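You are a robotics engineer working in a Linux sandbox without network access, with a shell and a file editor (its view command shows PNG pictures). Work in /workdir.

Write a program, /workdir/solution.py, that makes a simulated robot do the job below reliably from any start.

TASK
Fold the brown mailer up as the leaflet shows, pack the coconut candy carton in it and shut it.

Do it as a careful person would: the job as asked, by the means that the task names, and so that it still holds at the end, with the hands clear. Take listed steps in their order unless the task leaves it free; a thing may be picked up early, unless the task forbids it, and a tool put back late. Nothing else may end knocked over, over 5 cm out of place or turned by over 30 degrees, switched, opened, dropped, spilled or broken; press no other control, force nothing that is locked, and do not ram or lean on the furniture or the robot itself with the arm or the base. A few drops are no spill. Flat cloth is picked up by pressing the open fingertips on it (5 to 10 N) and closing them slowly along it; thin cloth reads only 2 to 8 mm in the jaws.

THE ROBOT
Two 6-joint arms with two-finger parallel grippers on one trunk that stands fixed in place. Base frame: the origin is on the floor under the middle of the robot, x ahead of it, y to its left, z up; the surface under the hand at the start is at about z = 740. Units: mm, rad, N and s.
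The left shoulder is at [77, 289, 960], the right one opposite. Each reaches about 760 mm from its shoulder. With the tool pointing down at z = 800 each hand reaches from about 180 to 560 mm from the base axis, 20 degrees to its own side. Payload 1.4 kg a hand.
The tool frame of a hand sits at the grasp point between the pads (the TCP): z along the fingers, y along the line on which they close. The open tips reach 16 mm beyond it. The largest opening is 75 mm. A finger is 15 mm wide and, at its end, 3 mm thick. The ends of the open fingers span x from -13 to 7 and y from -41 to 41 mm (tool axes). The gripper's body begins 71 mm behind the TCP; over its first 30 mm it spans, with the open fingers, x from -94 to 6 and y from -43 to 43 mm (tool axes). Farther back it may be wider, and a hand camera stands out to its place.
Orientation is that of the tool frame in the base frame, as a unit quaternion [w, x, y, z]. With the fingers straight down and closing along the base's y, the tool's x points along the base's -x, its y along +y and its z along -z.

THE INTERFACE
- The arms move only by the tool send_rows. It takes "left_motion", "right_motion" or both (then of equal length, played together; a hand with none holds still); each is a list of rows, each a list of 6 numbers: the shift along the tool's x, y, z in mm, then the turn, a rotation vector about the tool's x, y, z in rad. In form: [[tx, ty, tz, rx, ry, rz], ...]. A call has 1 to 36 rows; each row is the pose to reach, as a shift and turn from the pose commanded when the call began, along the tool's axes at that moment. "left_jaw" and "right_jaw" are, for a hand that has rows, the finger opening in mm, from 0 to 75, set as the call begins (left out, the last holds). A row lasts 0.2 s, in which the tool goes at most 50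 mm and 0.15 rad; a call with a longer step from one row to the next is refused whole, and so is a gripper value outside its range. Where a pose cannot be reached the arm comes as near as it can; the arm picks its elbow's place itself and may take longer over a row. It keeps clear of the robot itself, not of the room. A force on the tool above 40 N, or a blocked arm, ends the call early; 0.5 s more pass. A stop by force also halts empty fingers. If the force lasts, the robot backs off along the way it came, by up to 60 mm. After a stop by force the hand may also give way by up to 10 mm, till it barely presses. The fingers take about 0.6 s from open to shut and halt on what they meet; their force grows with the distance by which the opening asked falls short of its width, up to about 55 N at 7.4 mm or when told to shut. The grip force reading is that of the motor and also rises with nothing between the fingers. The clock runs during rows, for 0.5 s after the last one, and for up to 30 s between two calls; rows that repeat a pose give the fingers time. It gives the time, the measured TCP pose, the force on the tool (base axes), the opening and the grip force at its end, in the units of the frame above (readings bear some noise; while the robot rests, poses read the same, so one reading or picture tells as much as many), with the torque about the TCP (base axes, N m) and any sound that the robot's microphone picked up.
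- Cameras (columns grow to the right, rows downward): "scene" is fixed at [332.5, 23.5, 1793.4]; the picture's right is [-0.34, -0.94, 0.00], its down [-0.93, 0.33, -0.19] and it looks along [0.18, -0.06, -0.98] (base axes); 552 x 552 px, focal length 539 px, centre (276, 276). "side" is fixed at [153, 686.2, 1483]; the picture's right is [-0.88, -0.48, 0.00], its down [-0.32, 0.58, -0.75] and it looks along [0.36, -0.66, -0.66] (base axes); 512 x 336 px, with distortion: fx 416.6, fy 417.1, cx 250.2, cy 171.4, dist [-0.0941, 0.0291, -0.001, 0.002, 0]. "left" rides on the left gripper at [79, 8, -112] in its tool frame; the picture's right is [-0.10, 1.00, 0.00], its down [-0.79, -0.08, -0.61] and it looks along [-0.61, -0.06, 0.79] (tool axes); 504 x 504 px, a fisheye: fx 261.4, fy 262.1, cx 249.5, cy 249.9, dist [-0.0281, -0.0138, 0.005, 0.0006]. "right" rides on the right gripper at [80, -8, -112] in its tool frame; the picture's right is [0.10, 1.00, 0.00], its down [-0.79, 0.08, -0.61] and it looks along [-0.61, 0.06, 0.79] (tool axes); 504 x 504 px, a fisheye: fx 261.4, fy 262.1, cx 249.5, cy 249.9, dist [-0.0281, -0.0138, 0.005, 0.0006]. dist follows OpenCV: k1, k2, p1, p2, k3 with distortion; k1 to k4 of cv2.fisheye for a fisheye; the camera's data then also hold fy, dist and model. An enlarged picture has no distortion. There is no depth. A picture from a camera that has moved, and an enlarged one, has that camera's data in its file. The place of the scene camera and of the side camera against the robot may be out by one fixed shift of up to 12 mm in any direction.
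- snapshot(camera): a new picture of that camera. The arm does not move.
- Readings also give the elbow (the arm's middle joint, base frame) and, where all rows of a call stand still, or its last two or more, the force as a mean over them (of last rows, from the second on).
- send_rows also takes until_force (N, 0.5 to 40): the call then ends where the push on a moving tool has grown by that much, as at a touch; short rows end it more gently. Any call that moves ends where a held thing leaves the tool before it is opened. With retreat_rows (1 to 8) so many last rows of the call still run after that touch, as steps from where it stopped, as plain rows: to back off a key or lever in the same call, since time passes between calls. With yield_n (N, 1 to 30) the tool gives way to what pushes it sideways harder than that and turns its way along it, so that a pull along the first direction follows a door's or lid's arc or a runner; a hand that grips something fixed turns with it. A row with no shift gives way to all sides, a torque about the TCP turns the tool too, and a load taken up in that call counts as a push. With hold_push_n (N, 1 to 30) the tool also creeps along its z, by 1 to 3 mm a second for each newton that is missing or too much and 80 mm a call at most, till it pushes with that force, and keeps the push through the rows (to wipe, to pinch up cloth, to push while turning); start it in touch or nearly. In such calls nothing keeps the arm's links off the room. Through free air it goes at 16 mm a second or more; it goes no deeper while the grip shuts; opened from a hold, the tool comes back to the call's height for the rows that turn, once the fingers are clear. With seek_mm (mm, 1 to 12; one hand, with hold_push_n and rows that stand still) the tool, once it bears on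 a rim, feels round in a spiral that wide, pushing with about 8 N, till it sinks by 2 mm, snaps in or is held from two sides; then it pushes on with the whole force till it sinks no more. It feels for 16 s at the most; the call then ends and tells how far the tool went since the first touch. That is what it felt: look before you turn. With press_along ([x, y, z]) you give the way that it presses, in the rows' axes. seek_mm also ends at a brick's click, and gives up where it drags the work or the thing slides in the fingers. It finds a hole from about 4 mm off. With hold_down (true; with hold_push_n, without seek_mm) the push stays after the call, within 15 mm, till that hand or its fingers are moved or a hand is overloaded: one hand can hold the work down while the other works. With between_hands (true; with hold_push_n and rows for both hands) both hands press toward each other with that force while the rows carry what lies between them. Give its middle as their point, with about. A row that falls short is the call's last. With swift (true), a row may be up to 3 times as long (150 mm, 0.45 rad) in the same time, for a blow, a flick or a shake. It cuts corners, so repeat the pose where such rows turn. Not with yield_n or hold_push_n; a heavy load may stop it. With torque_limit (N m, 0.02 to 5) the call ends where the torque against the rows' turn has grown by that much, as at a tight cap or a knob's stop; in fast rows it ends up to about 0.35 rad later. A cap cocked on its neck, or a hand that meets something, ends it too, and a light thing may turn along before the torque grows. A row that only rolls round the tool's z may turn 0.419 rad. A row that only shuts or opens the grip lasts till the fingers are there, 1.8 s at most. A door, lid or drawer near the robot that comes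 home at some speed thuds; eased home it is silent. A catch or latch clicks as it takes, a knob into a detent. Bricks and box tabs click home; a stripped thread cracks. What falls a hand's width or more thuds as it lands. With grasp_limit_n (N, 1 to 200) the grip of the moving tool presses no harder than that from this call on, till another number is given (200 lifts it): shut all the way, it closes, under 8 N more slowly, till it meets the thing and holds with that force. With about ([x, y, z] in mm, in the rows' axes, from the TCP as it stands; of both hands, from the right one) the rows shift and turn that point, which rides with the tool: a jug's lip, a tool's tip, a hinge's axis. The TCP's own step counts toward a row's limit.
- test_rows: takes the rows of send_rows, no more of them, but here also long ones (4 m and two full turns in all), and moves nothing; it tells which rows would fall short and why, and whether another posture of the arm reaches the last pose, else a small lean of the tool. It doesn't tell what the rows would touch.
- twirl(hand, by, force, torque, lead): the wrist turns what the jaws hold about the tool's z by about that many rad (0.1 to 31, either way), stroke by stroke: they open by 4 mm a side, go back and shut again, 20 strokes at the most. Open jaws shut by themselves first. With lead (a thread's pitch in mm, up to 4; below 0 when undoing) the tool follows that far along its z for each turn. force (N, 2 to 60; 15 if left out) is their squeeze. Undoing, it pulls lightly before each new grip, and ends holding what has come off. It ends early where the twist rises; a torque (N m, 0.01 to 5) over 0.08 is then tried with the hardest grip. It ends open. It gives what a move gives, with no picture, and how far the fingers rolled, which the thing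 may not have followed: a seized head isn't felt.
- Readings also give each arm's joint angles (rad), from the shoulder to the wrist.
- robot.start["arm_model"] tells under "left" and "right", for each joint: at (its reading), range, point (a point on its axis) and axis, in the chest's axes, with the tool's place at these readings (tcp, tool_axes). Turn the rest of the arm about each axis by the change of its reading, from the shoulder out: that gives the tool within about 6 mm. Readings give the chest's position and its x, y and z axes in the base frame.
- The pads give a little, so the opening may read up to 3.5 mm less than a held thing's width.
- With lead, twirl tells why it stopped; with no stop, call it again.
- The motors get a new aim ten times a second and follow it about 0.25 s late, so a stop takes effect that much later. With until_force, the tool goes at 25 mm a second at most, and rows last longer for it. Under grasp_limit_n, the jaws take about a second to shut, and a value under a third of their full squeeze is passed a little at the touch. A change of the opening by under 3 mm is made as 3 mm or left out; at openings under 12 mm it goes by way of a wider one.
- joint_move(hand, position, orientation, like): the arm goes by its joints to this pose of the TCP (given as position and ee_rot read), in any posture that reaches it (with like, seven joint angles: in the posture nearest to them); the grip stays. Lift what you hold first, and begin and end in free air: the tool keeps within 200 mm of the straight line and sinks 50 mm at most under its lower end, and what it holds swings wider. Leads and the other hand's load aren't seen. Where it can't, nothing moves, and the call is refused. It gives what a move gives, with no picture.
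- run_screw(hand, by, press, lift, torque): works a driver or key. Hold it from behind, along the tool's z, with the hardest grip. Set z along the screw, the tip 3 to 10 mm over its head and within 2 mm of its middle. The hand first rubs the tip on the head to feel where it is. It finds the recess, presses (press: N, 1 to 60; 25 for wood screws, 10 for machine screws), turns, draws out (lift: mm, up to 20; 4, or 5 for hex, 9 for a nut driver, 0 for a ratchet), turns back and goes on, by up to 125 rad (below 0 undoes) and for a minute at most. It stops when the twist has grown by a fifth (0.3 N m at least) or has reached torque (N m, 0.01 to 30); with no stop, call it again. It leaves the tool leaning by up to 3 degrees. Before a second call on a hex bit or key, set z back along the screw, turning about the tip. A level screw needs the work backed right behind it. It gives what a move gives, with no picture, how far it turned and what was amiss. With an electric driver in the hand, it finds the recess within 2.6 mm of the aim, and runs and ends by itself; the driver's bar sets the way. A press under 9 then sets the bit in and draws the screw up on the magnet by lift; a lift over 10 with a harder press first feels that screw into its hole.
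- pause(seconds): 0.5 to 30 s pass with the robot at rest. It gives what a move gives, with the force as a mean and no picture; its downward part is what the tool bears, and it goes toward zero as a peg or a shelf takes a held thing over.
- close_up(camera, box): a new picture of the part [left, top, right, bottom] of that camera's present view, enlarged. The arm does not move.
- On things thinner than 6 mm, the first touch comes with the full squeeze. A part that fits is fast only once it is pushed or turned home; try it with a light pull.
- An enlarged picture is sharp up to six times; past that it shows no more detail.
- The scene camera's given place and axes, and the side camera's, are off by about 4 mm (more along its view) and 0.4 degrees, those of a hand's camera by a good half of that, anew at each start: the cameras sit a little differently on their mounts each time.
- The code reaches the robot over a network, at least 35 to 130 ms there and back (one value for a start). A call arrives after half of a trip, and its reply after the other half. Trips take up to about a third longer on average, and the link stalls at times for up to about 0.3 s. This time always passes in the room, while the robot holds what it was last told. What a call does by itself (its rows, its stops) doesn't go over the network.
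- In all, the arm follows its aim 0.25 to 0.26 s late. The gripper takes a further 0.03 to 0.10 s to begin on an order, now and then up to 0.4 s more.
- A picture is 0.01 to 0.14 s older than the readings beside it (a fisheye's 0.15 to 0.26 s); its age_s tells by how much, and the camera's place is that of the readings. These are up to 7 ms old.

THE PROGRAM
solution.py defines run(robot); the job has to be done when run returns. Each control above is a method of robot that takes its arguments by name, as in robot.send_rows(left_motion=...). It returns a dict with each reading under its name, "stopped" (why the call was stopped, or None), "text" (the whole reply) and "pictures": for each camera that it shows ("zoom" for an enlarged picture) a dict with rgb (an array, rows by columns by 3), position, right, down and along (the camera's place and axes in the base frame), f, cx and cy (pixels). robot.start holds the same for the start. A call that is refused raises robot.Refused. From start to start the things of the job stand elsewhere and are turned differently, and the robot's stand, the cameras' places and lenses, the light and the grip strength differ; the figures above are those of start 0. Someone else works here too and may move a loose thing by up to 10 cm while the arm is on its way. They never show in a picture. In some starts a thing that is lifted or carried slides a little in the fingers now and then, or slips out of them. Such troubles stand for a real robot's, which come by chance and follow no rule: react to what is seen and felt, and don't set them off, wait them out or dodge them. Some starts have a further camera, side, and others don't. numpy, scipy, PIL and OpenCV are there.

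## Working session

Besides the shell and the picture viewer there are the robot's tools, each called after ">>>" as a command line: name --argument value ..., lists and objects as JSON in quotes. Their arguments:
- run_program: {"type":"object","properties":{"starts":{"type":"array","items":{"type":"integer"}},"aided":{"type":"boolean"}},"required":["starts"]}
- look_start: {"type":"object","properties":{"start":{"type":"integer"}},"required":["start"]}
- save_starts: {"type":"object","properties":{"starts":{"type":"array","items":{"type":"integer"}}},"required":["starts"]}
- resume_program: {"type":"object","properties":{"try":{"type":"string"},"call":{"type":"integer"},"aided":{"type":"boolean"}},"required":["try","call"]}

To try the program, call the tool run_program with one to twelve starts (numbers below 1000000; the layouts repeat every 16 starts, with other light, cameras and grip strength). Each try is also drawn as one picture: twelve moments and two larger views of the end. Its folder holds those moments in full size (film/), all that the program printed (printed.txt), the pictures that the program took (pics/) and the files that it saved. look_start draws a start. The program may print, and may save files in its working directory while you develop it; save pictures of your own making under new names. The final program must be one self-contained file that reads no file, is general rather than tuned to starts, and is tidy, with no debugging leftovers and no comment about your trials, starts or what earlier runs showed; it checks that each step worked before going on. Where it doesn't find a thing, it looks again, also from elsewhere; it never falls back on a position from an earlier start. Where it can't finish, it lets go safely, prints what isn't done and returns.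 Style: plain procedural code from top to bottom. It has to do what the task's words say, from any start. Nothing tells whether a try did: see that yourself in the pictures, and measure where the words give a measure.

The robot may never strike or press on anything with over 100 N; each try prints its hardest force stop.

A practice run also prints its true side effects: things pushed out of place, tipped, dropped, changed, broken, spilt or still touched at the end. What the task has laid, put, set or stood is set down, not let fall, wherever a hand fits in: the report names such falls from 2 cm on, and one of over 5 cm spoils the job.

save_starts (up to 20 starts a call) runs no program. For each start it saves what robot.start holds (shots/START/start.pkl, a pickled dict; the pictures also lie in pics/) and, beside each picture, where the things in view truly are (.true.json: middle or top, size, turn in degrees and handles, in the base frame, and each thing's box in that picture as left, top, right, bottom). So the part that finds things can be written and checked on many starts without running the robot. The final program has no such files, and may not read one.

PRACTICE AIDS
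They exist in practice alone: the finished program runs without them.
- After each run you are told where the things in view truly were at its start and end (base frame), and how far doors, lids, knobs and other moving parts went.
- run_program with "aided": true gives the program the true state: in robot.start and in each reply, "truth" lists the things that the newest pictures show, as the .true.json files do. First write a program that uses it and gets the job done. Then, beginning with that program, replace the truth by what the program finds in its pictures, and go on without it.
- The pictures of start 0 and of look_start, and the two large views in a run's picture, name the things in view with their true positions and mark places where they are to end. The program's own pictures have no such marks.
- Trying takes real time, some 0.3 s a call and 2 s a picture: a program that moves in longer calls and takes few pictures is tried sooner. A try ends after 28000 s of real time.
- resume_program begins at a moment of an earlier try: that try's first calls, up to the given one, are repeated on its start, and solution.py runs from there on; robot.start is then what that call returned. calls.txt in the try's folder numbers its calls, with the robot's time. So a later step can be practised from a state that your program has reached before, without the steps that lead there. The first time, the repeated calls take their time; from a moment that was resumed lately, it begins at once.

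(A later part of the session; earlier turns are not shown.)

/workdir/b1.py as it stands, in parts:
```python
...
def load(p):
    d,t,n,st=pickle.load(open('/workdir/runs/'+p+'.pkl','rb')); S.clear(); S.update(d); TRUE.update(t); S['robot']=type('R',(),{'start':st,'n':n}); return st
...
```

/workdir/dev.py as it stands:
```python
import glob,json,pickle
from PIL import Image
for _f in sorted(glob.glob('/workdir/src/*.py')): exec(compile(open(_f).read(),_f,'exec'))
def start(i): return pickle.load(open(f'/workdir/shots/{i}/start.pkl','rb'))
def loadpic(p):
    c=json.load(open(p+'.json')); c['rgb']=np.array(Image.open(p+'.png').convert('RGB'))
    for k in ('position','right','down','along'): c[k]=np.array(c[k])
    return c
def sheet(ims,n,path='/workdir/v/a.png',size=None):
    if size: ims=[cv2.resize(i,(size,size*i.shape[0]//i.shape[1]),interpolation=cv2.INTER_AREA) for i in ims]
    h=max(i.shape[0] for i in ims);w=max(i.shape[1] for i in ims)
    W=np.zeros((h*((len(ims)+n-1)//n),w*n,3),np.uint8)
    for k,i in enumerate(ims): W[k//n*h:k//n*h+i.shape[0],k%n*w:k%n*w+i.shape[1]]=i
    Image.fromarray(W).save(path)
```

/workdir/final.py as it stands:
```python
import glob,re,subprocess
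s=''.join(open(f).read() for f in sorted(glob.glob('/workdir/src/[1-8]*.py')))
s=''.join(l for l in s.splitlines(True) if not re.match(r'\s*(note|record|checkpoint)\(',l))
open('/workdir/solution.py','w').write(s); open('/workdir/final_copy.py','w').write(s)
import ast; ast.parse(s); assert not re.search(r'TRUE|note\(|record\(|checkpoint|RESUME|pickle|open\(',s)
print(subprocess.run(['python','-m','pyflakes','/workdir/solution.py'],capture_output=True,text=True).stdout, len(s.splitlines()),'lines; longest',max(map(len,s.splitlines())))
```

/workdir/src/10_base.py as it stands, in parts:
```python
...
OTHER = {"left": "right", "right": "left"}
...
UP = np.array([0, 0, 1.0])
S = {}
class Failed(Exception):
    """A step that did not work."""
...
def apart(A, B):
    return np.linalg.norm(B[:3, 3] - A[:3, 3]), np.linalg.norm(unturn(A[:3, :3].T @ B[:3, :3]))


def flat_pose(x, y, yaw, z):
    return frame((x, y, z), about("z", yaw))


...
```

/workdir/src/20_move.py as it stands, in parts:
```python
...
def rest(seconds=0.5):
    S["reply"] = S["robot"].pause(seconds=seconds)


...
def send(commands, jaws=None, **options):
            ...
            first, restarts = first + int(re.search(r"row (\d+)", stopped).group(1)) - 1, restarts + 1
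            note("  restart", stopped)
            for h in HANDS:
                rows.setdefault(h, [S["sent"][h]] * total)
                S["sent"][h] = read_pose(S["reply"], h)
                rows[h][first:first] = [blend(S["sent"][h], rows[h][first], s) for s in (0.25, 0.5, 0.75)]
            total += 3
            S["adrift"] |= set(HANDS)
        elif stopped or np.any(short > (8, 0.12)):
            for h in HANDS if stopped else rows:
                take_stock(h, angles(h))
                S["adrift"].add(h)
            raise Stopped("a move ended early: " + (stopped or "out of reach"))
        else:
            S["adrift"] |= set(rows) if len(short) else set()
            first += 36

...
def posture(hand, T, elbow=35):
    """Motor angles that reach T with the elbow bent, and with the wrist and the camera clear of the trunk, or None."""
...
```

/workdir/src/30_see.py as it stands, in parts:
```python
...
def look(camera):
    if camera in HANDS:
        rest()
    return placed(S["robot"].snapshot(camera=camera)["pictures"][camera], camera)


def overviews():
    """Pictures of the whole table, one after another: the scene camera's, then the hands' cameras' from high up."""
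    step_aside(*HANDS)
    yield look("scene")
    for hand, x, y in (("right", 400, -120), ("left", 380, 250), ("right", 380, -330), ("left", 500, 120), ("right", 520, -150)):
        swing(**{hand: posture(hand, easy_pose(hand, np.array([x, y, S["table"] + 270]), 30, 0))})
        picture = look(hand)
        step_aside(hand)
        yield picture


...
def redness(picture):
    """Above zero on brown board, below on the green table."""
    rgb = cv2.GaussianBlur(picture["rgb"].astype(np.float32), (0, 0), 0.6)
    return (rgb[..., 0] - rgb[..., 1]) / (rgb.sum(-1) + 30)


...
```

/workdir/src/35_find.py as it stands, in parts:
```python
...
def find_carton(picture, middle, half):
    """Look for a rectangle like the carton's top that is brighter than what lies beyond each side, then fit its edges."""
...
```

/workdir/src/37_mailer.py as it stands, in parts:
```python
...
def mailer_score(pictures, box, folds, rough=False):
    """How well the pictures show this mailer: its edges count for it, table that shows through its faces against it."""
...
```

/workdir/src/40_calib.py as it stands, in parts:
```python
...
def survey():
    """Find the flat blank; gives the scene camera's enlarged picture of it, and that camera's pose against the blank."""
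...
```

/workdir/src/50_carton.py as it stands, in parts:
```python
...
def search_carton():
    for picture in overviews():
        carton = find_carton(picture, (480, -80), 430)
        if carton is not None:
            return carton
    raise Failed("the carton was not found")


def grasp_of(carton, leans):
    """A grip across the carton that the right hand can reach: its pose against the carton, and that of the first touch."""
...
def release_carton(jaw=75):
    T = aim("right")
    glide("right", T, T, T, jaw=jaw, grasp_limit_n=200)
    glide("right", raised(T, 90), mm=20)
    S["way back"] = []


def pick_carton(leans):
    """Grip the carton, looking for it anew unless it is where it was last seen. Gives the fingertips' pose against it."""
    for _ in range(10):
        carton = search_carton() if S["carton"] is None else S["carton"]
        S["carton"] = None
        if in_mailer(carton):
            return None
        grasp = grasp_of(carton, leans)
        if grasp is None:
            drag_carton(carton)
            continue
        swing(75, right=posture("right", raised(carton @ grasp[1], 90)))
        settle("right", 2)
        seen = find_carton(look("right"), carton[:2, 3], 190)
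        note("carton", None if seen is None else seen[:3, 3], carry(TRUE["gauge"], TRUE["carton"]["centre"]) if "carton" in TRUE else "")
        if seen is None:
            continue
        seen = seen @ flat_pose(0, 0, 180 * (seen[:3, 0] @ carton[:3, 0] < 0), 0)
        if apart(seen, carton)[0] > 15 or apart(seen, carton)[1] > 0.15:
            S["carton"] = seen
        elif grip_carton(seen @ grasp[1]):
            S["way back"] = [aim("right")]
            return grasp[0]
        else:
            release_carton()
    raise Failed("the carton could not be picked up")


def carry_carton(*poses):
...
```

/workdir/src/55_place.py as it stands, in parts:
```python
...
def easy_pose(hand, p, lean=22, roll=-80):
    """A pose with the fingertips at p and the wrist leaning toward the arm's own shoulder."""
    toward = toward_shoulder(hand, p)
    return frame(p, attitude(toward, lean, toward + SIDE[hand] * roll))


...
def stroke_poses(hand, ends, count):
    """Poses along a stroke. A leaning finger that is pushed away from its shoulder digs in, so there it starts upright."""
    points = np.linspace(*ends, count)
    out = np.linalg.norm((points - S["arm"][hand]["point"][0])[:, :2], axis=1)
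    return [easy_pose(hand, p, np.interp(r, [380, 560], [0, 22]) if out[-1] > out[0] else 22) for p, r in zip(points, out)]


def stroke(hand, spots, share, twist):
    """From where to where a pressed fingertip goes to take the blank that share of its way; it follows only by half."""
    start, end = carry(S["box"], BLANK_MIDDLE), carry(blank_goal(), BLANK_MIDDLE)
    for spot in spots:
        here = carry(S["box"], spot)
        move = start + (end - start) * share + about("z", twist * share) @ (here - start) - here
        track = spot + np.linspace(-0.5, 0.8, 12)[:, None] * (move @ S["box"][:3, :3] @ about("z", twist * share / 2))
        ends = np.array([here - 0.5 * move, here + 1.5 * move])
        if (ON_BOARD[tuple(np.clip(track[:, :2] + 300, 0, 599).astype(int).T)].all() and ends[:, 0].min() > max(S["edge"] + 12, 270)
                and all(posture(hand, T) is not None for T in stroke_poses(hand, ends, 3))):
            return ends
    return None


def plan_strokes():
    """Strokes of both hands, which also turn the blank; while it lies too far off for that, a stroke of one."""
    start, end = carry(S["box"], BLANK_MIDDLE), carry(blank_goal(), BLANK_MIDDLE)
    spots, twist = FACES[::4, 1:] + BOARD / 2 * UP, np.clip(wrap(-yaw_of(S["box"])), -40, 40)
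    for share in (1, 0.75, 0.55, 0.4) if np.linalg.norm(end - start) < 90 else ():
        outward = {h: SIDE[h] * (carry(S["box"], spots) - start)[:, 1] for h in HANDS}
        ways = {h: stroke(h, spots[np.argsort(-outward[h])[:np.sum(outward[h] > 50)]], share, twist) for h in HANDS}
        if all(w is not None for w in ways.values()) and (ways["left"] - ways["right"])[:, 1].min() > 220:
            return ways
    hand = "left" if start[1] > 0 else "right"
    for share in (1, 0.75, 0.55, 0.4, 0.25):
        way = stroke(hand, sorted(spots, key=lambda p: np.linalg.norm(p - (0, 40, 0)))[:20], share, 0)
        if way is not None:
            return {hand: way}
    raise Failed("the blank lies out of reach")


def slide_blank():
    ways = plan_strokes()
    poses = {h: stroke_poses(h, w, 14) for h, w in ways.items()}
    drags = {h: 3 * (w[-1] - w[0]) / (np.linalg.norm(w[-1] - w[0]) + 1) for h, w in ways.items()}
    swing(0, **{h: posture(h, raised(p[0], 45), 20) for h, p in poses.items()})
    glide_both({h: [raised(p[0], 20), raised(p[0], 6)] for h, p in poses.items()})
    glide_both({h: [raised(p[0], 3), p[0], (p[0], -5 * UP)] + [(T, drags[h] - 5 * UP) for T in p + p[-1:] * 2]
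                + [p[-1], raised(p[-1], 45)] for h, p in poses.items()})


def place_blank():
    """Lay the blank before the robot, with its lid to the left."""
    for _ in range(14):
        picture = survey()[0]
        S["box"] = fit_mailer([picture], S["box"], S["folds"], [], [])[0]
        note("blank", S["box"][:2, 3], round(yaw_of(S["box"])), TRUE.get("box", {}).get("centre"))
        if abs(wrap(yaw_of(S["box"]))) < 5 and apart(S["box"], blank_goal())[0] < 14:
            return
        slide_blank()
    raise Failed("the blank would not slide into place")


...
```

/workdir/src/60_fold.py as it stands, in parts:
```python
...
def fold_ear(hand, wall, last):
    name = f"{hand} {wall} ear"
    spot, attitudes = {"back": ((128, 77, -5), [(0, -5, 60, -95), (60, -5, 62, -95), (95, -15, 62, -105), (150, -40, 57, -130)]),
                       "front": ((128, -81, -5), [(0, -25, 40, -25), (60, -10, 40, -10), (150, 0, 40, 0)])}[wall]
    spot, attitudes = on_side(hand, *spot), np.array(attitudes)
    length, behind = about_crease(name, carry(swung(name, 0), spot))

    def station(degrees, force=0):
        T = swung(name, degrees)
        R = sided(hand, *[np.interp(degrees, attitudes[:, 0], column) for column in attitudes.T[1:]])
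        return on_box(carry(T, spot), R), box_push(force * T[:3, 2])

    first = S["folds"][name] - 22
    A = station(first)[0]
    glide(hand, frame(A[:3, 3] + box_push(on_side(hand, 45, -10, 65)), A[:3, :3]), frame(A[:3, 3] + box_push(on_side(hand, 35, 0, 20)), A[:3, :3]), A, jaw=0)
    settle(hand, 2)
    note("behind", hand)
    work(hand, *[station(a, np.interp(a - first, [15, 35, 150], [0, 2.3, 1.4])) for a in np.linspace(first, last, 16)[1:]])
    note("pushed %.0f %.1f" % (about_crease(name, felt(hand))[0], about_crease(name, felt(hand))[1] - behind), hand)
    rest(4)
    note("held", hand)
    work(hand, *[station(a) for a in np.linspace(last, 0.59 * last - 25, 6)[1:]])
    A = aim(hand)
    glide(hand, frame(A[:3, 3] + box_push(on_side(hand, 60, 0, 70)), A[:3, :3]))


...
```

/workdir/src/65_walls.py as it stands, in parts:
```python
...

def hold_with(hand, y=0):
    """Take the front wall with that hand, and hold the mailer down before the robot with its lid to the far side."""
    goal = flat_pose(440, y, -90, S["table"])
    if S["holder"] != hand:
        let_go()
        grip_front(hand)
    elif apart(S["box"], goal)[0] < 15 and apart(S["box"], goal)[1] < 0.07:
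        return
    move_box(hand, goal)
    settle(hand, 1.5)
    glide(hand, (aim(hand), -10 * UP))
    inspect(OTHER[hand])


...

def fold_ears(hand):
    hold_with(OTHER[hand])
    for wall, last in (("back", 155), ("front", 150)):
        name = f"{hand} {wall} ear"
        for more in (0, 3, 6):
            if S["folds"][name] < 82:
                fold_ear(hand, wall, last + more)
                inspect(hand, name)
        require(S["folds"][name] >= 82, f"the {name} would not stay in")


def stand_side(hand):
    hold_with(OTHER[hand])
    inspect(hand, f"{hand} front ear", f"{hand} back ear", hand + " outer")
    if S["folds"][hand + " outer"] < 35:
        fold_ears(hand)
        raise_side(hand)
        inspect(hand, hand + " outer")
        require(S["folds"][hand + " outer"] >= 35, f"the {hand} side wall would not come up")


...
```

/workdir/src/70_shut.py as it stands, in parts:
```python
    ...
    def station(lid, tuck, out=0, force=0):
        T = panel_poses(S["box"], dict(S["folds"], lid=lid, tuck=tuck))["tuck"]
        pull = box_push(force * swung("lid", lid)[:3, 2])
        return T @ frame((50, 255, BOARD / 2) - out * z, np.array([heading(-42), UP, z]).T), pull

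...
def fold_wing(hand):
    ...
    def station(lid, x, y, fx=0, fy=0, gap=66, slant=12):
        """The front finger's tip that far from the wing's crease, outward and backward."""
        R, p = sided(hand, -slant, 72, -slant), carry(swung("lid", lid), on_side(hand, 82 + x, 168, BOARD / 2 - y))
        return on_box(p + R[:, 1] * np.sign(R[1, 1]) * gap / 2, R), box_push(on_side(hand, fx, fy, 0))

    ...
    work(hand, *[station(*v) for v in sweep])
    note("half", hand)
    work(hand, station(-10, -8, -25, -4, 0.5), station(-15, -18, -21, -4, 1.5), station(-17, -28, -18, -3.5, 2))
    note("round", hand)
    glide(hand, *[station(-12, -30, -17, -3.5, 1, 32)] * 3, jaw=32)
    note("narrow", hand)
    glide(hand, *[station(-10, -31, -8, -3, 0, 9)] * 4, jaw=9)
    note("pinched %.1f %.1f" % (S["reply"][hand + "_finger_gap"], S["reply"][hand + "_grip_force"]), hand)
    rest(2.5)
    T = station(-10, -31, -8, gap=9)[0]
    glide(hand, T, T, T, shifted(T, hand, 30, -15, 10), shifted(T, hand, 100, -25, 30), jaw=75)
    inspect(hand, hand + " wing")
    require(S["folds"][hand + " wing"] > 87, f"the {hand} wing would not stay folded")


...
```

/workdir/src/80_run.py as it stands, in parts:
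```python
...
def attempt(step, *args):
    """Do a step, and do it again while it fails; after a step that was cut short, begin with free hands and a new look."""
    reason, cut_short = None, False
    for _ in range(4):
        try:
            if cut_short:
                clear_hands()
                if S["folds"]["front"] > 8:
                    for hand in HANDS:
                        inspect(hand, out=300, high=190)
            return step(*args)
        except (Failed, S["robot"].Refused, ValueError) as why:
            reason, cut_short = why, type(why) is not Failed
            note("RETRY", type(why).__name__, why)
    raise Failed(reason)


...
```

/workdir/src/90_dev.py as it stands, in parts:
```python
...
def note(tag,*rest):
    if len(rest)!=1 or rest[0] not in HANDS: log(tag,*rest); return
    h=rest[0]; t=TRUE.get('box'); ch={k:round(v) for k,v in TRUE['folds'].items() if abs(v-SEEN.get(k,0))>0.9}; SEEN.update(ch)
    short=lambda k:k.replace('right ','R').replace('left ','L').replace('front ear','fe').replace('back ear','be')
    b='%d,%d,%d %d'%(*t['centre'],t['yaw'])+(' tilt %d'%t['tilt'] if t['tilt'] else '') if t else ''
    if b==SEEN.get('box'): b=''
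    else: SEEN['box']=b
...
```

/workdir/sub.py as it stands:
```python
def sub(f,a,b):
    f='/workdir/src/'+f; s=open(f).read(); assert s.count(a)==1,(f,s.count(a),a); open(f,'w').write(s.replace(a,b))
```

```bash
cd /workdir; python - <<'E'
from sub import sub
sub('60_fold.py','[(0, -5, 60, -95), (60, -5, 62, -95),','[(0, -5, 50, -95), (60, -5, 62, -95),')
sub('65_walls.py','''def hold_with(hand, y=0):
    """Take the front wall with that hand, and hold the mailer down before the robot with its lid to the far side."""
    goal = flat_pose(440, y, -90, S["table"])
''','''def hold_with(hand, y=0, x=440):
    """Take the front wall with that hand, and hold the mailer down before the robot with its lid to the far side."""
    goal = flat_pose(x, y, -90, S["table"])
''')
sub('65_walls.py','''def fold_ears(hand):
    hold_with(OTHER[hand])
''','''def make_room(hand):
    """Hold the mailer where that hand can work low beside it, clear of the things at the far right of the table."""
    hold_with(OTHER[hand], *((40, np.clip(S["edge"] + 100, 410, 440)) if hand == "right" else ()))


def fold_ears(hand):
    make_room(hand)
''')
sub('65_walls.py','''def stand_side(hand):
    hold_with(OTHER[hand])
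''','''def stand_side(hand):
    make_room(hand)
''')
E
python sw.py 2>&1 | tail -20; python dry2.py | cut -c1-200
```

```text
500   .   .   .  89  81  60  27   7 -12  19  45   . 105 102  10 -20   0  27  18  13  44  52  80
520   .   .   . 143 108  65  26   7   0  59 105   . 105  39  10 -20   0  27  62  91  86  79   .
540   .   .   . 143 108  65  29  14  52  74 143   .   .  46  22 -14   1  24  62 106 157   .   .
560   .   .   . 136 105  65  33  20  56 107   .   .   . 107  58  -1   1  24  59 106 158   .   .
580   .   . 159 134 103  65  38  26  71   .   .   .   .   .  80  48  10  30  59 119   .   .   .
600   .   .   . 134 100  85  85 114 152   .   .   .   .   .   .  65  17  30  59 129   .   .   .
620   .   .   .   .  95  88  88 134   .   .   .   .   .   .   .   . 124 110 115 131   .   .   .
640   .   .   .   .   . 137 137 152   .   .   .   .   .   .   .   . 129 115 122 133   .   .   .
660   .   .   .   .   .   .   .   .   .   .   .   .   .   .   .   .   .   .   .   .   .   .   .
680   .   .   .   .   .   .   .   .   .   .   .   .   .   .   .   .   .   .   .   .   .   .   .
    -46 -42 -38 -34 -30 -26 -22 -18 -14 -10  -6  -2   2   6  10  14  18  22  26  30  34  38  42
580 -300 101 stand_lid:280
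540 -300 106 stand_lid:280
600 -200 86 stand_lid:280
600 -100 999 
580 -340 135 stand_lid:280
540 -380 162 stand_lid:280
580 260 59 fold_ear:142
## loosen_front [] 0
## fold_back [] 17
25 press_on:27<fold_back:58 2 {'right panel': (4, 'body', 'front')}
26 press_on:29<fold_back:58 6 {'right panel': (-1, 'body', 'front')}
38 let_up:34<fold_back:70 7 {'right panel': (-1, 'body', 'front')}
## fold_front [] 39
## fold_ears ['right'] 50
## fold_ears ['left'] 66
## stand_side ['left'] 84
## stand_side ['right'] 93
97 grip_front:119<hold_with:103 3 {'left panel': (1, 'cam', 'left inner')}
98 grip_front:121<hold_with:103 4 {'left panel': (1, 'cam', 'left inner')}
100 hold_with:108<make_room:121 2 {'left panel': (1, 'cam', 'left inner')}
## lock_side ['right'] 110
112 hold_with:108<lock_side:160 2 {'left panel': (1, 'cam', 'left inner')}
122 pinch_side:219<lock_side:169 4 {'arms': (6, 'wrist', 'wrist')}
123 pinch_side:221<lock_side:169 8 {'arms': (7, 'wrist', 'wrist')}
124 pinch_side:227<lock_side:169 7 {'arms': (11, 'wrist', 'wrist')}
125 pinch_side:229<lock_side:169 3 {'arms': (10, 'wrist', 'wrist')}
126 pinch_side:230<lock_side:169 5 {'arms': (10, 'wrist', 'wrist')}
128 seat_side:239<lock_side:173 11 {'right panel': (3, 'body', 'right wing')}
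129 seat_side:241<lock_side:173 8 {'right panel': (2, 'body', 'right wing')}
130 seat_side:243<lock_side:173 5 {'right panel': (2, 'body', 'right wing')}
131 seat_side:239<lock_side:173 3 {'right panel': (3, 'body', 'right wing')}
132 seat_side:241<lock_side:173 8 {'right panel': (2, 'body', 'right wing')}
133 seat_side:243<lock_side:173 5 {'right panel': (2, 'body', 'right wing')}
134 seat_side:239<lock_side:173 3 {'right panel': (3, 'body', 'right wing')}
135 seat_side:241<lock_side:173 8 {'right panel': (2, 'body', 'right wing')}
136 seat_side:243<lock_side:173 5 {'right panel': (2, 'body', 'right wing')}
## lock_side ['left'] 137
138 let_go:250<hold_with:102 6 {'left panel': (1, 'cam', 'left inner')}
150 pinch_side:219<lock_side:169 4 {'arms': (9, 'wrist', 'wrist')}
151 pinch_side:221<lock_side:169 8 {'arms': (13, 'wrist', 'wrist')}
152 pinch_side:227<lock_side:169 7 {'arms': (17, 'wrist', 'wrist')}
153 pinch_side:229<lock_side:169 3 {'arms': (17, 'wrist', 'wrist')}
154 pinch_side:230<lock_side:169 5 {'arms': (17, 'wrist', 'wrist')}
156 seat_side:239<lock_side:173 11 {'left panel': (3, 'body', 'left wing')}
157 seat_side:241<lock_side:173 8 {'left panel': (1, 'body', 'left wing')}
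158 seat_side:243<lock_side:173 5 {'left panel': (1, 'body', 'left wing')}
159 seat_side:239<lock_side:173 3 {'left panel': (3, 'body', 'left wing')}
160 seat_side:241<lock_side:173 8 {'left panel': (1, 'body', 'left wing')}
161 seat_side:243<lock_side:173 5 {'left panel': (1, 'body', 'left wing')}
162 seat_side:239<lock_side:173 3 {'left panel': (3, 'body', 'left wing')}
163 seat_side:241<lock_side:173 8 {'left panel': (1, 'body', 'left wing')}
164 seat_side:243<lock_side:173 5 {'left panel': (1, 'body', 'left wing')}
## pack_carton [] 165
175 carry_carton:99<lay_in:128 3 {'right panel': (2, 'wrist', 'tuck')}
176 lay_in:130<pack_carton:161 3 {'right panel': (2, 'wrist', 'tuck')}
177 release_carton:64<lay_in:131 3 {'right panel': (2, 'wrist', 'tuck')}
178 release_carton:65<lay_in:131 5 {'right panel': (3, 'wrist', 'tuck')}
184 grip_carton:55<pack_carton:170 3 {'right panel': (3, 'wrist', 'tuck')}
185 grip_carton:57<pack_carton:170 6 {'right panel': (3, 'wrist', 'tuck')}
186 carry_carton:99<lay_in:128 1 {'right panel': (2, 'wrist', 'tuck')}
187 lay_in:130<pack_carton:171 3 {'right panel': (2, 'wrist', 'tuck')}
188 release_carton:64<lay_in:131 3 {'right panel': (2, 'wrist', 'tuck')}
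189 release_carton:65<lay_in:131 5 {'right panel': (3, 'wrist', 'tuck')}
## fold_tuck [] 192
## fold_wing ['right'] 206
## fold_wing ['left'] 213
## shut_lid [] 228
## step_aside ['left', 'right'] 252
```

```bash
cd /workdir; cat > t9.py <<'E'
from dev import *
import sys
S['table']=740
for f in sorted(glob.glob('runs/06[147]_*/look*.pkl')):
    d=pickle.load(open(f,'rb'))
    w=[n for n in d['worked'] if 'wing' in n]
    if not w or len(d['worked'])>3 or 'true_folds' not in d: continue
    n=w[0]; pics=list(d['pics'].values()); box,folds,fit=d['est']
    for p in pics: p['green']=((redness(p)<-0.05)&(p['rgb'].max(-1)>45)).astype(np.float32)
    A=np.arange(0,116,2.5); sc=np.array([mailer_score(pics,box,dict(folds,**{n:a}),True)[0] for a in A])
    hi=sc[A>85].max(); lo=sc[A<=80].max()
    print(f[5:],n[0],'true %.0f est %.0f  hi-lo %.1f at %.0f / %.0f'%(d['true_folds'].get(n,0),folds[n],hi-lo,A[A>85][sc[A>85].argmax()],A[A<=80][sc[A<=80].argmax()]))
E
python t9.py | cut -c1-90; grep -h "pinched" runs/06[147]_*/log.txt | awk '{print $2,$3}' | tr '\n' ';'
```

```text
061_start112/look554.pkl r true 99 est 103  hi-lo 17.5 at 102 / 80
061_start112/look587.pkl l true 100 est 104  hi-lo 14.8 at 102 / 80
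061_start113/look589.pkl r true 96 est 99  hi-lo 8.9 at 98 / 75
061_start113/look621.pkl l true 99 est 98  hi-lo 8.1 at 100 / 42
061_start114/look602.pkl r true 99 est 103  hi-lo 15.5 at 102 / 80
061_start114/look630.pkl l true 99 est 102  hi-lo 13.0 at 102 / 80
061_start117/look620.pkl r true 99 est 103  hi-lo 10.3 at 98 / 80
061_start117/look651.pkl l true 99 est 105  hi-lo 9.2 at 92 / 80
061_start120/look639.pkl r true 100 est 99  hi-lo 6.8 at 100 / 80
061_start120/look673.pkl l true 100 est 98  hi-lo 6.3 at 98 / 42
061_start122/look624.pkl r true 99 est 98  hi-lo 13.0 at 100 / 80
061_start122/look656.pkl l true 99 est 101  hi-lo 6.3 at 100 / 42
064_start124/look615.pkl r true 100 est 101  hi-lo 5.9 at 100 / 40
064_start124/look648.pkl l true 99 est 106  hi-lo 0.2 at 105 / 42
064_start211/look604.pkl r true 100 est 100  hi-lo 14.8 at 100 / 52
064_start211/look635.pkl l true 100 est 100  hi-lo 9.7 at 100 / 45
064_start212/look566.pkl r true 99 est 104  hi-lo 16.7 at 100 / 80
064_start212/look597.pkl l true 100 est 98  hi-lo 12.4 at 100 / 45
064_start215/look621.pkl r true 99 est 98  hi-lo 9.8 at 98 / 42
064_start215/look653.pkl l true 100 est 102  hi-lo 7.0 at 102 / 45
064_start217/look591.pkl r true 99 est 98  hi-lo 8.4 at 100 / 80
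064_start217/look625.pkl l true 100 est 102  hi-lo 4.7 at 102 / 80
064_start219/look622.pkl r true 99 est 104  hi-lo 9.0 at 100 / 42
064_start219/look655.pkl l true 99 est 103  hi-lo 6.8 at 100 / 42
064_start222/look667.pkl r true 100 est 101  hi-lo 8.2 at 102 / 42
064_start222/look697.pkl l true 99 est 102  hi-lo 4.1 at 100 / 42
067_start15/look615.pkl r true 99 est 101  hi-lo 3.3 at 102 / 40
067_start15/look648.pkl l true 99 est 41  hi-lo -0.6 at 105 / 42
067_start15/look662.pkl l true 98 est 42  hi-lo 0.4 at 108 / 45
067_start15/look676.pkl l true 103 est 41  hi-lo 0.6 at 115 / 42
067_start15/look690.pkl l true 104 est 41  hi-lo 0.0 at 112 / 42
067_start221/look597.pkl r true 99 est 101  hi-lo 11.2 at 100 / 80
067_start221/look630.pkl l true 100 est 103  hi-lo 6.2 at 102 / 42
067_start226/look576.pkl r true 99 est 99  hi-lo 8.7 at 100 / 78
067_start226/look605.pkl l true 99 est 97  hi-lo 11.0 at 98 / 80
067_start229/look606.pkl r true 99 est 99  hi-lo 13.5 at 100 / 45
067_start229/look640.pkl l true 100 est 98  hi-lo 7.7 at 100 / 42
067_start232/look584.pkl r true 99 est 98  hi-lo 19.2 at 98 / 80
067_start232/look616.pkl l true 99 est 102  hi-lo 15.0 at 98 / 42
067_start234/look663.pkl r true 99 est 99  hi-lo 9.2 at 100 / 75
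067_start234/look697.pkl l true 99 est 98  hi-lo 9.0 at 98 / 42
11.0 17.5;11.3 22.1;11.6 24.5;12.1 25.7;11.5 20.8;11.5 23.9;11.6 24.5;11.2 23.4;11.5 24.0;11.5 24.1;11.9 26.1;10.5 21.5;10.9 17.9;11.7 25.0;11.3 25.3;11.3 18.8;11.5 19.2;12.5 20.6;11.6 30.4;11.2 22.9;11.2 17.9;11.9 21.5;12.5 26.8;12.5 27.9;12.0 27.8;12.0 21.2;11.5 30.8;10.3 9.9;11.5 28.8;11.5 26.4;11.5 28.7;11.5 20.3;11.8 24.9;11.3 22.4;12.2 20.7;11.9 24.1;11.5 28.6;11.6 18.6;11.7 23.1;11.6 21.4;12.2 28.8;
```

```bash
cd /workdir; python - <<'E'
from sub import sub
sub('70_shut.py','''    rest(2.5)
    T = station(-10, -31, -8, gap=9)[0]
''','''    if S["reply"][hand + "_grip_force"] > 6:
        S["folds"][hand + " wing"] = 97
    rest(2.5)
    T = station(-10, -31, -8, gap=9)[0]
''')
sub('55_place.py','''so there it starts upright."""''','''so there it starts steeper."""''')
sub('55_place.py','np.interp(r, [380, 560], [0, 22])','np.interp(r, [340, 430], [6, 22])')
sub('55_place.py','max(S["edge"] + 12, 270)','max(S["edge"] + 12, 280)')
sub('55_place.py','''def plan_strokes():
    """Strokes of both hands, which also turn the blank; while it lies too far off for that, a stroke of one."""''','''def plan_strokes(stalled):
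    """Strokes of both hands, which also turn the blank; where it lies too far off or has stalled, a stroke of one."""''')
sub('55_place.py','if np.linalg.norm(end - start) < 90 else ():','if np.linalg.norm(end - start) < (25 if stalled else 90) else ():')
sub('55_place.py','''def slide_blank():
    ways = plan_strokes()
''','''def slide_blank(stalled):
    ways, down = plan_strokes(stalled), (-7 if stalled else -5) * UP
''')
sub('55_place.py','(p[0], -5 * UP)] + [(T, drags[h] - 5 * UP) for T','(p[0], down)] + [(T, drags[h] + down) for T')
sub('55_place.py','''    for _ in range(14):
        picture = survey()[0]
''','''    before = np.eye(4)
    for _ in range(14):
        picture = survey()[0]
''')
sub('55_place.py','''        slide_blank()
''','''        mm, angle = apart(before, S["box"])
        before = S["box"]
        slide_blank(mm < 8 and angle < 0.05)
''')
sub('20_move.py','short > (8, 0.12)','short > (12, 0.12)')
sub('50_carton.py','find_carton(picture, (480, -80), 430)','find_carton(picture, (480, -130), 480)')
sub('50_carton.py','''        else:
            release_carton()
    raise Failed("the carton could not be picked up")''','''        else:
            release_carton()
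            S["carton"] = find_carton(look("right"), carton[:2, 3], 190)
    raise Failed("the carton could not be picked up")''')
sub('30_see.py','''    for hand, x, y in (("right", 400, -120), ("left", 380, 250), ("right", 380, -330), ("left", 500, 120), ("right", 520, -150)):
''','''    for hand, x, y in (("right", 400, -120), ("left", 380, 250), ("right", 380, -330), ("right", 380, -480), ("left", 500, 120),
                       ("right", 520, -150)):
''')
E
sed -i 's/slide_blank()/slide_blank(False)/' t4.py; python t4.py | cut -c1-170 | grep -v '^#' ; python - <<'E'
from dry2 import *
print([posture('right', easy_pose('right', np.array([x,y,1010.]),30,0)) is not None for x,y in ((380,-480),(380,-330))])
for x,y in ((349,-530),(260,-480),(445,-530),(540,-450),(280,-400)):
  for yaw in (0,30,-30): print(x,y,yaw,grasp_of(flat_pose(x,y,yaw,S['table']),(33,20,42)) is not None,end='; ')
E
python final.py
```

```text
    ['2:410,0,-0']
    ['1:351,32,-57', '2:390,3,-17', '2:410,-0,0']
    ['2:410,-0,-0']
    ['1:340,75,-94', '2:342,55,-78', '2:352,31,-56', '2:391,3,-16', '2:410,0,0']
    ['2:410,0,-0']
    ['1:342,88,-105', '2:340,69,-89', '2:343,50,-73', '2:356,26,-51', '2:397,1,-11', '2:410,-0,0']
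    ['2:392,2,-15', '2:410,0,-0']
    ['1:340,68,-88', '2:343,48,-72', '2:356,25,-50', '2:398,1,-10', '2:410,-0,0']
    ['1:342,87,-104', '2:340,68,-88', '2:346,42,-66', '2:361,20,-44', '2:405,0,-4']
    ['1:356,26,-51', '2:397,1,-11', '2:410,-0,0']
    ['1:342,55,-78', '2:352,31,-56', '2:391,3,-16', '2:410,0,0']
    ['2:406,19,-55', '2:422,4,-25', '2:447,-0,0']
    ['1:341,60,-82', '2:349,35,-60', '2:375,9,-30', '2:410,0,-0']
    ['1:353,110,-125', '2:342,86,-103', '2:340,66,-87', '2:347,40,-65', '2:362,19,-43', '2:406,0,-3']
    ['1:341,80,-98', '2:341,60,-82', '2:349,35,-60', '2:375,9,-30', '2:410,0,-0']
    ['1:357,24,-49', '2:399,1,-9', '2:410,0,0']
[True, True]
349 -530 0 True; 349 -530 30 True; 349 -530 -30 True; 260 -480 0 True; 260 -480 30 True; 260 -480 -30 True; 445 -530 0 True; 445 -530 30 True; 445 -530 -30 True; 540 -450 0 True; 540 -450 30 True; 540 -450 -30 True; 280 -400 0 True; 280 -400 30 True; 280 -400 -30 True;  1967 lines; longest 157
```

```bash
cd /workdir; python - <<'E'
from sub import sub
sub('80_run.py','''            note("RETRY", type(why).__name__, why)
''','''            print(f"{step.__name__}: {why}")
            note("RETRY", type(why).__name__, why)
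''')
E
python final.py
```

```text
 1968 lines; longest 157
```

>>> run_program --starts '[300,302,303,305,308,310,311,312,314,315]'

```text
start 300: the program ran to its end; ended at 1026 s after 691 calls; force stops 0; side effects: none; picture: runs/068_start300/film.png
truly, at the start (base frame, mm): brown mailer middle [287.0, 41.0, 741.0], turned -82.0 degrees; coconut candy carton middle [444.0, -179.0, 756.0], turned 9.0 degrees; brown mailer inside top [291.0, 42.0, 743.0], turned -82.0 degrees; brown mailer right inner wall middle [312.0, -143.0, 741.0], turned to 0.0 degrees (shut 90.0, open 0.0); brown mailer right wall top middle [308.0, -112.0, 741.0], turned to 0.0 degrees (shut 90.0, open 0.0); brown mailer right outer wall middle [303.0, -80.0, 741.0], turned to -0.0 degrees (shut 90.0, open 0.0); brown mailer right back ear middle [388.0, -62.0, 741.0], turned to 0.0 degrees (shut 90.0, open 0.0); brown mailer left outer wall middle [270.0, 163.0, 741.0], turned to -0.0 degrees (shut 90.0, open 0.0); cross pin middle [511.0, -346.0, 754.0], turned -90.0 degrees; brown mailer left front ear middle [185.0, 145.0, 741.0], turned to -0.0 degrees (shut 90.0, open 0.0); brown mailer front wall middle [200.0, 30.0, 741.0], turned to -0.0 degrees (shut 90.0, open 0.0); brown mailer right front ear middle [217.0, -85.0, 741.0], turned to -0.0 degrees (shut 90.0, open 0.0); brown mailer left wall top middle [266.0, 195.0, 741.0], turned to 0.0 degrees (shut 90.0, open 0.0); brown mailer right lid wing middle [475.0, -37.0, 741.0], turned to 0.0 degrees (shut 90.0, open 0.0); brown mailer left back ear middle [357.0, 168.0, 741.0], turned to 0.0 degrees (shut 90.0, open 0.0); brown mailer back wall middle [374.0, 53.0, 741.0], turned to -0.0 degrees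 (shut 90.0, open 0.0)
truly, at the end (base frame, mm): brown mailer middle [439.0, -30.0, 741.0], turned -88.0 degrees; coconut candy carton middle [441.0, -30.0, 759.0], turned 91.0 degrees; brown mailer inside top [443.0, -30.0, 743.0], turned -88.0 degrees; cross pin middle [511.0, -382.0, 754.0], turned -90.0 degrees; cross pin middle [511.0, -418.0, 754.0], turned -90.0 degrees; cross pin middle [511.0, -346.0, 754.0], turned -90.0 degrees; cross pin middle [511.0, -454.0, 754.0], turned -90.0 degrees; pin rest middle [510.0, -400.0, 749.0], turned -90.0 degrees; brown mailer right wall top middle [442.0, -120.0, 799.0], turned to 92.6 degrees (shut 90.0, open 0.0); brown mailer right front ear middle [408.0, -121.0, 770.0], turned to 89.5 degrees (shut 90.0, open 0.0); brown mailer right outer wall middle [442.0, -123.0, 771.0], turned to 89.5 degrees (shut 90.0, open 0.0); press spindle middle [615.0, -445.0, 788.0], turned 0.0 degrees; brown mailer right inner wall middle [441.0, -116.0, 771.0], turned to 86.7 degrees (shut 90.0, open 0.0); brown mailer right lid wing middle [442.0, -108.0, 776.0], turned to 99.2 degrees (shut 90.0, open 0.0); brown mailer right back ear middle [474.0, -119.0, 769.0], turned to 89.5 degrees (shut 90.0, open 0.0); wooden plunger middle [620.0, -355.0, 775.0], turned 0.0 degrees
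truly, parts that move: brown mailer right inner wall turns from 90 (shut) to 0 (open) degrees: 0 at the start, 0 to 99.2 on the way, 86.7 at the end; brown mailer right wall top turns from 90 (shut) to 0 (open) degrees: 0 at the start, 0 to 98.9 on the way, 92.6 at the end; brown mailer right outer wall turns from 90 (shut) to 0 (open) degrees: -0 at the start, -0 to 90.5 on the way, 89.5 at the end; brown mailer right back ear turns from 90 (shut) to 0 (open) degrees: 0 at the start, -21.4 to 149.1 on the way, 89.5 at the end; brown mailer left outer wall turns from 90 (shut) to 0 (open) degrees: -0 at the start, -0 to 90.5 on the way, 89.5 at the end; brown mailer left front ear turns from 90 (shut) to 0 (open) degrees: -0 at the start, -24 to 158.4 on the way, 89.5 at the end; brown mailer front wall turns from 90 (shut) to 0 (open) degrees: -0 at the start, -0 to 145 on the way, 89.3 at the end; brown mailer right front ear turns from 90 (shut) to 0 (open) degrees: -0 at the start, -24 to 157.5 on the way, 89.5 at the end
done: the mailer is folded, packed and shut

start 302: the program ran to its end; ended at 1005 s after 689 calls; force stops 0; side effects: none; picture: runs/068_start302/film.png
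truly, at the start (base frame, mm): brown mailer middle [420.0, 320.0, 741.0], turned -98.0 degrees; coconut candy carton middle [710.0, 30.0, 756.0], turned -115.0 degrees; brown mailer inside top [424.0, 320.0, 743.0], turned -98.0 degrees; brown mailer left front ear middle [350.0, 447.0, 741.0], turned to -0.0 degrees (shut 90.0, open 0.0); brown mailer front wall middle [334.0, 332.0, 741.0], turned to 0.0 degrees (shut 90.0, open 0.0); brown mailer left outer wall middle [437.0, 442.0, 741.0], turned to -0.0 degrees (shut 90.0, open 0.0); brown mailer left wall top middle [441.0, 474.0, 741.0], turned to 0.0 degrees (shut 90.0, open 0.0); brown mailer left inner wall middle [445.0, 505.0, 741.0], turned to 0.0 degrees (shut 90.0, open 0.0); brown mailer right front ear middle [319.0, 217.0, 741.0], turned to -0.0 degrees (shut 90.0, open 0.0); brown mailer left back ear middle [522.0, 424.0, 741.0], turned to 0.0 degrees (shut 90.0, open 0.0); brown mailer back wall middle [508.0, 308.0, 741.0], turned to -0.0 degrees (shut 90.0, open 0.0); brown mailer right outer wall middle [404.0, 199.0, 741.0], turned to -0.0 degrees (shut 90.0, open 0.0); brown mailer right wall top middle [400.0, 167.0, 741.0], turned to 0.0 degrees (shut 90.0, open 0.0); brown mailer right back ear middle [491.0, 194.0, 741.0], turned to 0.0 degrees (shut 90.0, open 0.0); brown mailer right inner wall middle [396.0, 135.0, 741.0], turned to 0.0 degrees (shut 90.0, open 0.0); brown mailer left lid wing middle [608.0, 399.0, 741.0], turned to 0.0 degrees (shut 90.0, open 0.0)
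truly, at the end (base frame, mm): brown mailer middle [438.0, -32.0, 741.0], turned -89.0 degrees; coconut candy carton middle [438.0, -35.0, 759.0], turned -89.0 degrees; brown mailer right wall top middle [439.0, -122.0, 799.0], turned to 93.6 degrees (shut 90.0, open 0.0); brown mailer right outer wall middle [440.0, -125.0, 771.0], turned to 89.5 degrees (shut 90.0, open 0.0); brown mailer right inner wall middle [439.0, -118.0, 771.0], turned to 85.7 degrees (shut 90.0, open 0.0); brown mailer right lid wing middle [440.0, -110.0, 776.0], turned to 98.8 degrees (shut 90.0, open 0.0); brown mailer right back ear middle [472.0, -121.0, 769.0], turned to 89.5 degrees (shut 90.0, open 0.0); cross pin middle [611.0, -304.0, 754.0], turned -90.0 degrees; cross pin middle [611.0, -268.0, 754.0], turned -90.0 degrees; cross pin middle [611.0, -232.0, 754.0], turned -90.0 degrees; brown mailer left wall top middle [436.0, 58.0, 799.0], turned to 93.9 degrees (shut 90.0, open 0.0); brown mailer left front ear middle [403.0, 58.0, 769.0], turned to 89.5 degrees (shut 90.0, open 0.0); brown mailer front wall middle [378.0, -33.0, 770.0], turned to 89.4 degrees (shut 90.0, open 0.0); brown mailer tuck flap middle [382.0, -33.0, 769.0], turned to 88.0 degrees (shut 90.0, open 0.0); brown mailer left outer wall middle [436.0, 62.0, 771.0], turned to 89.5 degrees (shut 90.0, open 0.0); pin rest middle [610.0, -250.0, 749.0], turned -90.0 degrees
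truly, parts that move: brown mailer left front ear turns from 90 (shut) to 0 (open) degrees: -0 at the start, -26.3 to 160.7 on the way, 89.5 at the end; brown mailer front wall turns from 90 (shut) to 0 (open) degrees: 0 at the start, 0 to 145.9 on the way, 89.4 at the end; brown mailer left outer wall turns from 90 (shut) to 0 (open) degrees: -0 at the start, -0 to 90.5 on the way, 89.5 at the end; brown mailer left wall top turns from 90 (shut) to 0 (open) degrees: 0 at the start, 0 to 98.7 on the way, 93.9 at the end; brown mailer left inner wall turns from 90 (shut) to 0 (open) degrees: 0 at the start, 0 to 98.8 on the way, 85.4 at the end; brown mailer right front ear turns from 90 (shut) to 0 (open) degrees: -0 at the start, -26.3 to 163.8 on the way, 89.5 at the end; brown mailer left back ear turns from 90 (shut) to 0 (open) degrees: 0 at the start, -22.2 to 149.9 on the way, 89.5 at the end; brown mailer back wall turns from 90 (shut) to 0 (open) degrees: -0 at the start, -0.3 to 144.3 on the way, 91.3 at the end
done: the mailer is folded, packed and shut

start 303: the program ran to its end; ended at 1025 s after 719 calls; force stops 1, the hardest at 68 N; side effects: none; picture: runs/068_start303/film.png
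truly, at the start (base frame, mm): brown mailer middle [438.0, 109.0, 741.0], turned -49.0 degrees; coconut candy carton middle [363.0, -82.0, 756.0], turned -100.0 degrees; brown mailer inside top [441.0, 111.0, 743.0], turned -49.0 degrees; brown mailer left front ear middle [297.0, 140.0, 741.0], turned to -0.0 degrees (shut 90.0, open 0.0); brown mailer front wall middle [371.0, 52.0, 741.0], turned to 0.0 degrees (shut 90.0, open 0.0); brown mailer left outer wall middle [358.0, 202.0, 741.0], turned to -0.0 degrees (shut 90.0, open 0.0); brown mailer left wall top middle [337.0, 226.0, 741.0], turned to 0.0 degrees (shut 90.0, open 0.0); brown mailer left inner wall middle [316.0, 250.0, 741.0], turned to 0.0 degrees (shut 90.0, open 0.0); brown mailer right front ear middle [448.0, -36.0, 741.0], turned to -0.0 degrees (shut 90.0, open 0.0); brown mailer left back ear middle [428.0, 253.0, 741.0], turned to 0.0 degrees (shut 90.0, open 0.0); brown mailer back wall middle [505.0, 166.0, 741.0], turned to -0.0 degrees (shut 90.0, open 0.0); brown mailer right outer wall middle [518.0, 16.0, 741.0], turned to -0.0 degrees (shut 90.0, open 0.0); brown mailer right wall top middle [539.0, -9.0, 741.0], turned to 0.0 degrees (shut 90.0, open 0.0); cross pin middle [511.0, -246.0, 754.0], turned -90.0 degrees; brown mailer left lid wing middle [504.0, 302.0, 741.0], turned to 0.0 degrees (shut 90.0, open 0.0); brown mailer right inner wall middle [560.0, -33.0, 741.0], turned to 0.0 degrees (shut 90.0, open 0.0)
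truly, at the end (base frame, mm): brown mailer middle [451.0, -30.0, 741.0], turned -89.0 degrees; coconut candy carton middle [446.0, -33.0, 759.0], turned -89.0 degrees; cross pin middle [511.0, -354.0, 754.0], turned -90.0 degrees; cross pin middle [511.0, -318.0, 754.0], turned -90.0 degrees; cross pin middle [511.0, -282.0, 754.0], turned -90.0 degrees; pin rest middle [510.0, -300.0, 749.0], turned -90.0 degrees; cross pin middle [511.0, -246.0, 754.0], turned -90.0 degrees; brown mailer right wall top middle [453.0, -120.0, 800.0], turned to 89.1 degrees (shut 90.0, open 0.0); press spindle middle [615.0, -345.0, 788.0], turned 0.0 degrees; brown mailer right outer wall middle [453.0, -124.0, 771.0], turned to 89.5 degrees (shut 90.0, open 0.0); brown mailer right inner wall middle [453.0, -117.0, 771.0], turned to 90.2 degrees (shut 90.0, open 0.0); brown mailer right lid wing middle [453.0, -109.0, 776.0], turned to 98.7 degrees (shut 90.0, open 0.0); cross beam middle [615.0, -430.0, 756.0], turned 0.0 degrees; brown mailer right back ear middle [485.0, -120.0, 769.0], turned to 89.5 degrees (shut 90.0, open 0.0); pine upright middle [670.0, -345.0, 831.0], turned -90.0 degrees; wooden plunger middle [620.0, -255.0, 775.0], turned 0.0 degrees
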